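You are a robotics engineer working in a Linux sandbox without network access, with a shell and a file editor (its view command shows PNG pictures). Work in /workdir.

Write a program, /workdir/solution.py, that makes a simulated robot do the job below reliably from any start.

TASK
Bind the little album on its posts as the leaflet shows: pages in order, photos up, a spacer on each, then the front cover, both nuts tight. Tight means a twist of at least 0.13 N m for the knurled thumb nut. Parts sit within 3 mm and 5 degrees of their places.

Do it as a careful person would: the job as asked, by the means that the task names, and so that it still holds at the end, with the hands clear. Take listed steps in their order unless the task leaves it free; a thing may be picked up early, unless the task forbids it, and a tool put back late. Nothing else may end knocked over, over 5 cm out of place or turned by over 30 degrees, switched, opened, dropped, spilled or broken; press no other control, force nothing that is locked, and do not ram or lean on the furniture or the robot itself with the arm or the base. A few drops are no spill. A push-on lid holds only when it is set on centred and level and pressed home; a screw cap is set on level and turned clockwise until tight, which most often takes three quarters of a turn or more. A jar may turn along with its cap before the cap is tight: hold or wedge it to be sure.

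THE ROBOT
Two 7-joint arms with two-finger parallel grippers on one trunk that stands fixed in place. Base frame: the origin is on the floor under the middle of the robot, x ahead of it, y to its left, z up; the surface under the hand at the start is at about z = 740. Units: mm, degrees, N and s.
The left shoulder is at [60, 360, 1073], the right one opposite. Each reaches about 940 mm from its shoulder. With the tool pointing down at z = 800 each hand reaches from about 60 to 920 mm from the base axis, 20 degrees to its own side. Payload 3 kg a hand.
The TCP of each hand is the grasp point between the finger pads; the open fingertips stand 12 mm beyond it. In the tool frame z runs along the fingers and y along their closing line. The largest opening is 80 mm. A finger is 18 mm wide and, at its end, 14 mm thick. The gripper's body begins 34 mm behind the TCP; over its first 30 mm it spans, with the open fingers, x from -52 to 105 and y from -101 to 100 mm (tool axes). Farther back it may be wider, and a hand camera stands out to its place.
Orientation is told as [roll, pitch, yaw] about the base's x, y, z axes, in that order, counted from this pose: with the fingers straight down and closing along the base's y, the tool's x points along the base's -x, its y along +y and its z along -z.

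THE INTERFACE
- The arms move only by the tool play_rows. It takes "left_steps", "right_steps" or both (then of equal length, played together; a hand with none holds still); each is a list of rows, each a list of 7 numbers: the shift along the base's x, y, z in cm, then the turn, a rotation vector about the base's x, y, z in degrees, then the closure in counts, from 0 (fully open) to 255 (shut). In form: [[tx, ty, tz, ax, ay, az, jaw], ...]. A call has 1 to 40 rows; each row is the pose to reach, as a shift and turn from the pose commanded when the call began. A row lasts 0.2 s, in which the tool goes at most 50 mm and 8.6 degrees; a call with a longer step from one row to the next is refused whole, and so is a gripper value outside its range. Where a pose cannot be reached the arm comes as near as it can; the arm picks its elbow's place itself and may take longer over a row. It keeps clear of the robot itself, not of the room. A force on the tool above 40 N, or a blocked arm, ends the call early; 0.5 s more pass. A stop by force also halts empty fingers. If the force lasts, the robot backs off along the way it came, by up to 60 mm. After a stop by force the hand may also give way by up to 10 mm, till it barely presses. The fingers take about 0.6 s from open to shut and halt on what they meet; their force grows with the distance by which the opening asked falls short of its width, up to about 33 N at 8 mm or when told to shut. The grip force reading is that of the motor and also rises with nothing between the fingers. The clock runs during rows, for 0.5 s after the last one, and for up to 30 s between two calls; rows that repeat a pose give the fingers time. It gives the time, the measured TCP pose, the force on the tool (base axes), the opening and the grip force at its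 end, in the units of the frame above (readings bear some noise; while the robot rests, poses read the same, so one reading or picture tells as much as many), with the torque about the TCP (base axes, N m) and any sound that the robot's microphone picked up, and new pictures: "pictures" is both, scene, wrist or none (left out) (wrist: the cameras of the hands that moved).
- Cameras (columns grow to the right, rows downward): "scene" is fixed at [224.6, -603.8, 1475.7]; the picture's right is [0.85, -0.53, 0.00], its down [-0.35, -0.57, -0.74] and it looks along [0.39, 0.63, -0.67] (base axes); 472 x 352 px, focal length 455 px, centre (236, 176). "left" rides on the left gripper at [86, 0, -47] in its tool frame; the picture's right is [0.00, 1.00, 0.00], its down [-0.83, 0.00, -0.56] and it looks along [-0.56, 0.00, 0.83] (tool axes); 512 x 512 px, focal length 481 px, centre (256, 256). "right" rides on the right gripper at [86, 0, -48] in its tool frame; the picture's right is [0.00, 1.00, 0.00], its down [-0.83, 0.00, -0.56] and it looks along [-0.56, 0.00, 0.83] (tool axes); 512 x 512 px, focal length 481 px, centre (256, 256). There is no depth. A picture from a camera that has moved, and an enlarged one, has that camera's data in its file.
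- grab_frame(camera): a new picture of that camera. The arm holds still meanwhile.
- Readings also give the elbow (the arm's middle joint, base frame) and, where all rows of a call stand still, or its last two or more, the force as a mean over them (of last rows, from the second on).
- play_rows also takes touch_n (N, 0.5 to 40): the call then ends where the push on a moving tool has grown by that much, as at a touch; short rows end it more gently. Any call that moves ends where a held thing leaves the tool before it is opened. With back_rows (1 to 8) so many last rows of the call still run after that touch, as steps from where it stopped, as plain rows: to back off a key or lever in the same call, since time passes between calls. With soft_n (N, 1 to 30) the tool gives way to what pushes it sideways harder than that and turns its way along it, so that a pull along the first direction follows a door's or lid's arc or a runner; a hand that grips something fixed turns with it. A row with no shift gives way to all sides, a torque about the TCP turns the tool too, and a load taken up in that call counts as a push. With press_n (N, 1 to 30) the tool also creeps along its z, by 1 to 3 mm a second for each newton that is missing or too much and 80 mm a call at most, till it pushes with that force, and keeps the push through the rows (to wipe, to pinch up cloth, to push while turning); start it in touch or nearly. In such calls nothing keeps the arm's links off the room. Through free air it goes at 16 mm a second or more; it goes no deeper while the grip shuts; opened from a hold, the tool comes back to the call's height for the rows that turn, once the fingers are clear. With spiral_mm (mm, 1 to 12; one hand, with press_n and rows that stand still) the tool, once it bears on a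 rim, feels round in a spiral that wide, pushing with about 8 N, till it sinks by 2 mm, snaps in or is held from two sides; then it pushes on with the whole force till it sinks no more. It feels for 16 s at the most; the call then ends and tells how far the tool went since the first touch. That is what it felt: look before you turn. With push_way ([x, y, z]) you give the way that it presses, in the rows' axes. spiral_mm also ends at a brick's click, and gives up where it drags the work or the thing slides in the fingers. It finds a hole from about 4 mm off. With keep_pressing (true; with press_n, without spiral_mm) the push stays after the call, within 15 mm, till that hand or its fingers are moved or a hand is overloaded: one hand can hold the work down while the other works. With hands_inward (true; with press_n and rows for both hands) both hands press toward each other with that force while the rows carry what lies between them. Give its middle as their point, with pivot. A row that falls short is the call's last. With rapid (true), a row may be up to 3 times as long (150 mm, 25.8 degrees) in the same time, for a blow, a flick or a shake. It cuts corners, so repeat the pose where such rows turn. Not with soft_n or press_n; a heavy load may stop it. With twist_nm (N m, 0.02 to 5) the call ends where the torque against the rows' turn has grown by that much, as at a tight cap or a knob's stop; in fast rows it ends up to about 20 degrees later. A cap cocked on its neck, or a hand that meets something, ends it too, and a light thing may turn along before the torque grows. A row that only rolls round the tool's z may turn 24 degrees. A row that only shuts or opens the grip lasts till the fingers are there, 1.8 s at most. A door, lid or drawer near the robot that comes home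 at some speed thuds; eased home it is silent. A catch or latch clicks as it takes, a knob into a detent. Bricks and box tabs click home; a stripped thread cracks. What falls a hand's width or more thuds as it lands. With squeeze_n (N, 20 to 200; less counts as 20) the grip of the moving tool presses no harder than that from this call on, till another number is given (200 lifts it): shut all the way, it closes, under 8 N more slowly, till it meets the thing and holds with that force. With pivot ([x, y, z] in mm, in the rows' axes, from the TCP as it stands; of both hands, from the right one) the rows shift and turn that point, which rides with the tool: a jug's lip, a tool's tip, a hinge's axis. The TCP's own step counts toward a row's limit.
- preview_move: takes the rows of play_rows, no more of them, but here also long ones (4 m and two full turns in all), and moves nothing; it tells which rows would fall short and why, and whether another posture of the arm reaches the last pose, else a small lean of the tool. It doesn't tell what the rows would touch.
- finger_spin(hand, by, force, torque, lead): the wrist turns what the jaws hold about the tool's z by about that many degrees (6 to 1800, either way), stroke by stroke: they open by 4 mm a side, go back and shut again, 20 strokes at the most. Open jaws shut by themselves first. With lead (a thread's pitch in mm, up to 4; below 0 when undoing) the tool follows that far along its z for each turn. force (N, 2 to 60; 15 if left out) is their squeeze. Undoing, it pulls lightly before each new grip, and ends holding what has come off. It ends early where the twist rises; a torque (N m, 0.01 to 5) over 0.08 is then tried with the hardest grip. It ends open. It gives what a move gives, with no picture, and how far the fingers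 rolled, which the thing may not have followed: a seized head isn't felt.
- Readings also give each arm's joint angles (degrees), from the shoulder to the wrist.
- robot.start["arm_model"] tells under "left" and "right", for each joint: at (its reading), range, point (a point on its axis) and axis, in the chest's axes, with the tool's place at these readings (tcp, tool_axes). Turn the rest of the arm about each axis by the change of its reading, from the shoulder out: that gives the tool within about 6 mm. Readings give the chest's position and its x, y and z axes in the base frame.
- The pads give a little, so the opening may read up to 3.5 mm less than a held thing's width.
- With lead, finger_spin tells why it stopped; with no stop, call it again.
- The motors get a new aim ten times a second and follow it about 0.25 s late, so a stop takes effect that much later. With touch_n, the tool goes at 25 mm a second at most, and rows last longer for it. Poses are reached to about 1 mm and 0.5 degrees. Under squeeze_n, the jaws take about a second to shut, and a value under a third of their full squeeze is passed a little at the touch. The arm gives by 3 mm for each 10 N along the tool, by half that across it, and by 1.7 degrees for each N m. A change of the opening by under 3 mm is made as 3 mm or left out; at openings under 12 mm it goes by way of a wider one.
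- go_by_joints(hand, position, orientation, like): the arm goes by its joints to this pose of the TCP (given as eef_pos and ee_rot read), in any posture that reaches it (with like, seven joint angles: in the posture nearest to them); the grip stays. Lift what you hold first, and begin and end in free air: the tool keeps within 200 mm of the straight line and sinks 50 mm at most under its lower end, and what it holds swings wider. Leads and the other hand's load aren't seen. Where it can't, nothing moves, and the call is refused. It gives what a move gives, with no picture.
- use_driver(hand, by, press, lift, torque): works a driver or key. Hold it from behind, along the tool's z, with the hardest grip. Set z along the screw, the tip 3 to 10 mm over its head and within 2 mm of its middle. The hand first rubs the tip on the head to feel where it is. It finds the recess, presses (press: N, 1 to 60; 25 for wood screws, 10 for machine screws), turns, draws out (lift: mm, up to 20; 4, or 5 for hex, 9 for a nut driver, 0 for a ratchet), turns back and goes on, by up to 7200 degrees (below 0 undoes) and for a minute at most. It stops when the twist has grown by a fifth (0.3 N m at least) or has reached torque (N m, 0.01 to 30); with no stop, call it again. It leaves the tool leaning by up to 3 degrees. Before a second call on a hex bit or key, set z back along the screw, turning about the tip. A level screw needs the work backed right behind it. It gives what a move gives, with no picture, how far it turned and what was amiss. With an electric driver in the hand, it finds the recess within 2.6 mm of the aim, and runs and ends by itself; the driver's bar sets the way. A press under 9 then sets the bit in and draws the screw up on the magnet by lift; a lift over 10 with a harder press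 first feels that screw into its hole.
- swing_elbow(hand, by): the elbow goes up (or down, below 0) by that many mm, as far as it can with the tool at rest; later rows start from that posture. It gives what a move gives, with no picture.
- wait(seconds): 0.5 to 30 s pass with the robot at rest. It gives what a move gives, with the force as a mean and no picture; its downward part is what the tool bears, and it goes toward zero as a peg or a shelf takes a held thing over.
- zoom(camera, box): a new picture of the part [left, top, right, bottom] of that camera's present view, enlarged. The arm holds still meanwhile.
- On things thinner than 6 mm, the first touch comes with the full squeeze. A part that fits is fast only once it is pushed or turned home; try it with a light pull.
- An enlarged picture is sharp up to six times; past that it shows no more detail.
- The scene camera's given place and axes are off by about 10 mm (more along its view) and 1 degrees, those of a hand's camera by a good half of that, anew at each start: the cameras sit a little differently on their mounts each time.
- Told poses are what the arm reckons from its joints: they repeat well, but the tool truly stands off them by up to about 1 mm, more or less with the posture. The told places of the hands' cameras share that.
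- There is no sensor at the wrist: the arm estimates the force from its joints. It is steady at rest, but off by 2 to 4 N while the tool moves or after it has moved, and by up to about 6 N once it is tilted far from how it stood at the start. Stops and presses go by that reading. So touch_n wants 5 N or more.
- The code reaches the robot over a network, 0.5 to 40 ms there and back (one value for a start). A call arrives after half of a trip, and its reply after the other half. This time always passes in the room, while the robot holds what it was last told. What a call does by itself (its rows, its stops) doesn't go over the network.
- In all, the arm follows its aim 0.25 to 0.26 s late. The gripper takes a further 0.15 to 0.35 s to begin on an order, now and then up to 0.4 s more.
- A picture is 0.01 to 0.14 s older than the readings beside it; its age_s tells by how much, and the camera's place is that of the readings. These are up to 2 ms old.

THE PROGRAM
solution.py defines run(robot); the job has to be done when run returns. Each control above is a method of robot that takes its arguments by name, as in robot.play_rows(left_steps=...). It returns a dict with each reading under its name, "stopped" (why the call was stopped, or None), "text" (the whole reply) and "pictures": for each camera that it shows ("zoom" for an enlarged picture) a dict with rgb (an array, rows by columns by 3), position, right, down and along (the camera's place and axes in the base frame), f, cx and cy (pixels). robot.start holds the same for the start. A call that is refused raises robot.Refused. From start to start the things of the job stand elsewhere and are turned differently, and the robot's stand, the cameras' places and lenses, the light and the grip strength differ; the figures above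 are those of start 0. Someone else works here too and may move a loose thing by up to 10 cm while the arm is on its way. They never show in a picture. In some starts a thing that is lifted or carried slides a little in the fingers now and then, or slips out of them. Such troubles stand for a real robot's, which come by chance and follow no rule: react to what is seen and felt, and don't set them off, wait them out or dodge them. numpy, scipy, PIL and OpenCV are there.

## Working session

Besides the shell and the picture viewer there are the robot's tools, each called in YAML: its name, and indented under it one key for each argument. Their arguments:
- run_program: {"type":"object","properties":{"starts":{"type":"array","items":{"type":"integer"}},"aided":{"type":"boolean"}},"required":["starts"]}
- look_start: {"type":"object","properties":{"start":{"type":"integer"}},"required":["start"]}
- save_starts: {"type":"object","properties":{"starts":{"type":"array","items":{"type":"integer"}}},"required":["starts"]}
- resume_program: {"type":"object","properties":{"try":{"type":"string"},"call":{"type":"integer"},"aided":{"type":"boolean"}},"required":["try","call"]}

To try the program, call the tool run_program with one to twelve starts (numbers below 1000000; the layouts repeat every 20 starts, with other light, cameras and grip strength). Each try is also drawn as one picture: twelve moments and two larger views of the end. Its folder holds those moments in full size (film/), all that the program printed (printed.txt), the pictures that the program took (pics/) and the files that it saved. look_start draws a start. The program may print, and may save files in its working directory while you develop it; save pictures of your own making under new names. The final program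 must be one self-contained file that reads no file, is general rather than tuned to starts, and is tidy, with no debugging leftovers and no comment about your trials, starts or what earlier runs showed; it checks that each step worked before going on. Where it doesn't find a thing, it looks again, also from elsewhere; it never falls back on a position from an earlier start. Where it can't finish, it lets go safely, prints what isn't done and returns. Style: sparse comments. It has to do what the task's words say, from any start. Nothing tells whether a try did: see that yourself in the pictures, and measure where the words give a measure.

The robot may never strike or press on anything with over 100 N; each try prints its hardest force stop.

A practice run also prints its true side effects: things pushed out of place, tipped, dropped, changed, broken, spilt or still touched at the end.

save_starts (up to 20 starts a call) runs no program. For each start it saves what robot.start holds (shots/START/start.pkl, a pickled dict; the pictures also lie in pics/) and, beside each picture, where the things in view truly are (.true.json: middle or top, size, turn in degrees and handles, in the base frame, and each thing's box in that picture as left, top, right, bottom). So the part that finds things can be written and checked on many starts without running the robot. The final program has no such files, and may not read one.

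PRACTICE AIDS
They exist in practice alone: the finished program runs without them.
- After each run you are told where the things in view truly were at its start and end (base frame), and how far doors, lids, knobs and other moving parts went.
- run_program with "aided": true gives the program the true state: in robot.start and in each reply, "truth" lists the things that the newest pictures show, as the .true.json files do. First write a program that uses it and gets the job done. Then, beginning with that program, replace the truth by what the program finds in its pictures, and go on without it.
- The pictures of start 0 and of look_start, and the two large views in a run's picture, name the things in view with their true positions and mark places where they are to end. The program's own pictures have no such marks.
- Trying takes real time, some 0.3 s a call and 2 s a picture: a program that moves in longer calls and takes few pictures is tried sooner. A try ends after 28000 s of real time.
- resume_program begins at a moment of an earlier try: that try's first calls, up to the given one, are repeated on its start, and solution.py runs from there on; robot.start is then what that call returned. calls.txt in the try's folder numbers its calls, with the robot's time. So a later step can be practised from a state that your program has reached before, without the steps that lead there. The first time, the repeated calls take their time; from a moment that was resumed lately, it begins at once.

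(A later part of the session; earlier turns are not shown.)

View /tmp/ends.png

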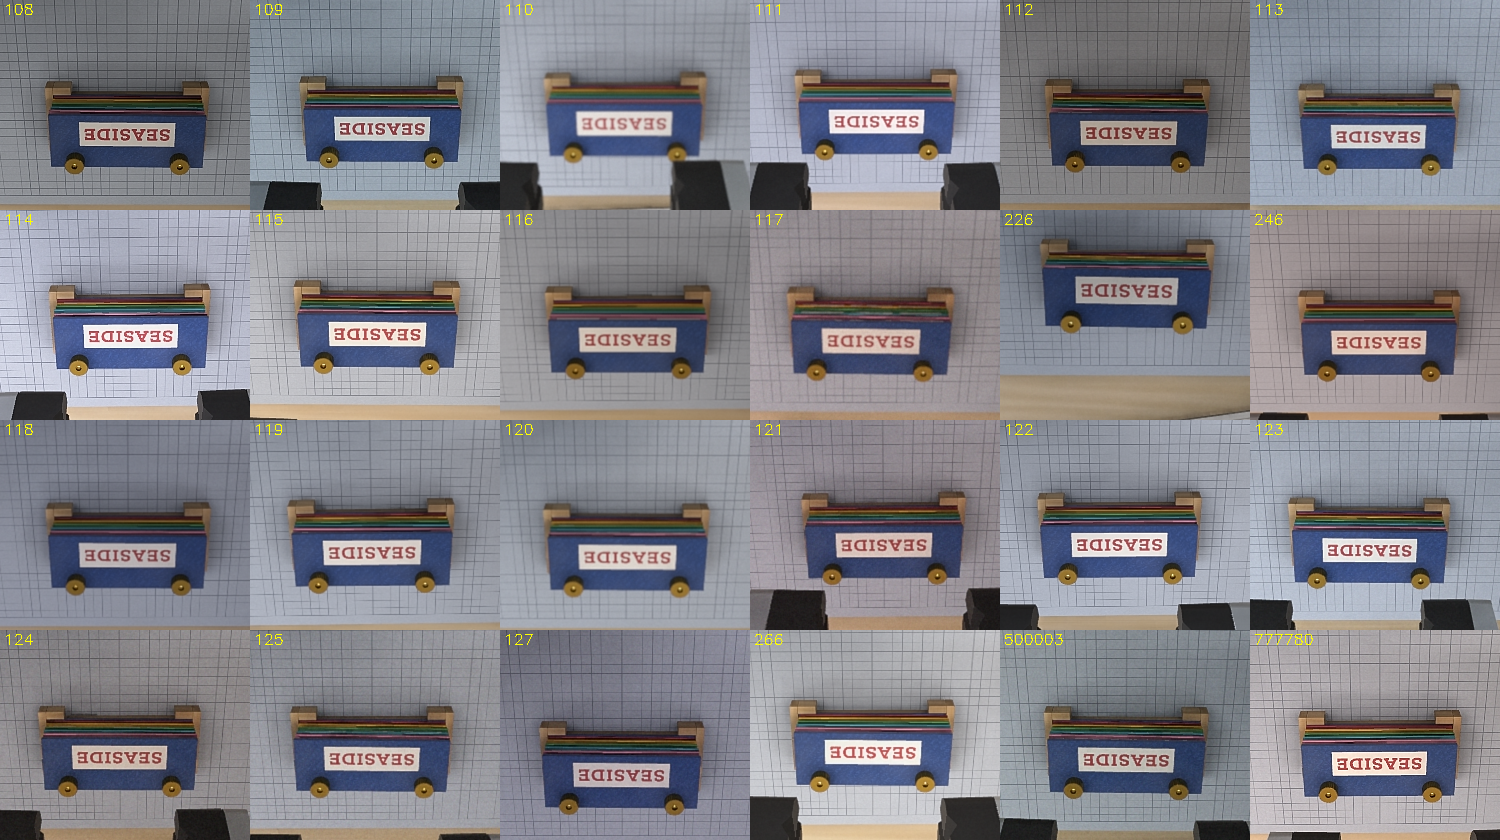

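```bash
cd /workdir && grep -nE "open\(|imwrite|imread|pickle|truth|log\(|TODO|start [0-9]|run [0-9]" solution.py; grep -nE "^(import|from) " solution.py; grep -n "print(" solution.py; cmp solution.py dev/final_f.py && echo same
```

```text
17:# log(R/G), log(B/G) after balancing on the grey board
90:    c = np.log(np.maximum(rgb, 0) + 4.0)
1:import contextlib
2:import functools
3:import itertools
5:import numpy as np
6:import cv2
7:from scipy.ndimage import uniform_filter1d
8:from scipy.spatial import cKDTree
9:from scipy.spatial.transform import Rotation
1825:                print(f'Trying again: {trouble}.')
1839:                print(f'Trying again: {trouble}.')
1881:        print('The album is bound; the nuts hold against', ' and '.join(f'{t:.2f}' for t in job.twists.values()), 'N m.')
1883:            print(f'Not sure: a nut was turned till the hardest grip slipped, but its twist read under {TIGHT} N m.')
1886:        print(f'Not done: {trouble}. Still to go on: {", ".join(missing) or "nothing"}.')
same
```

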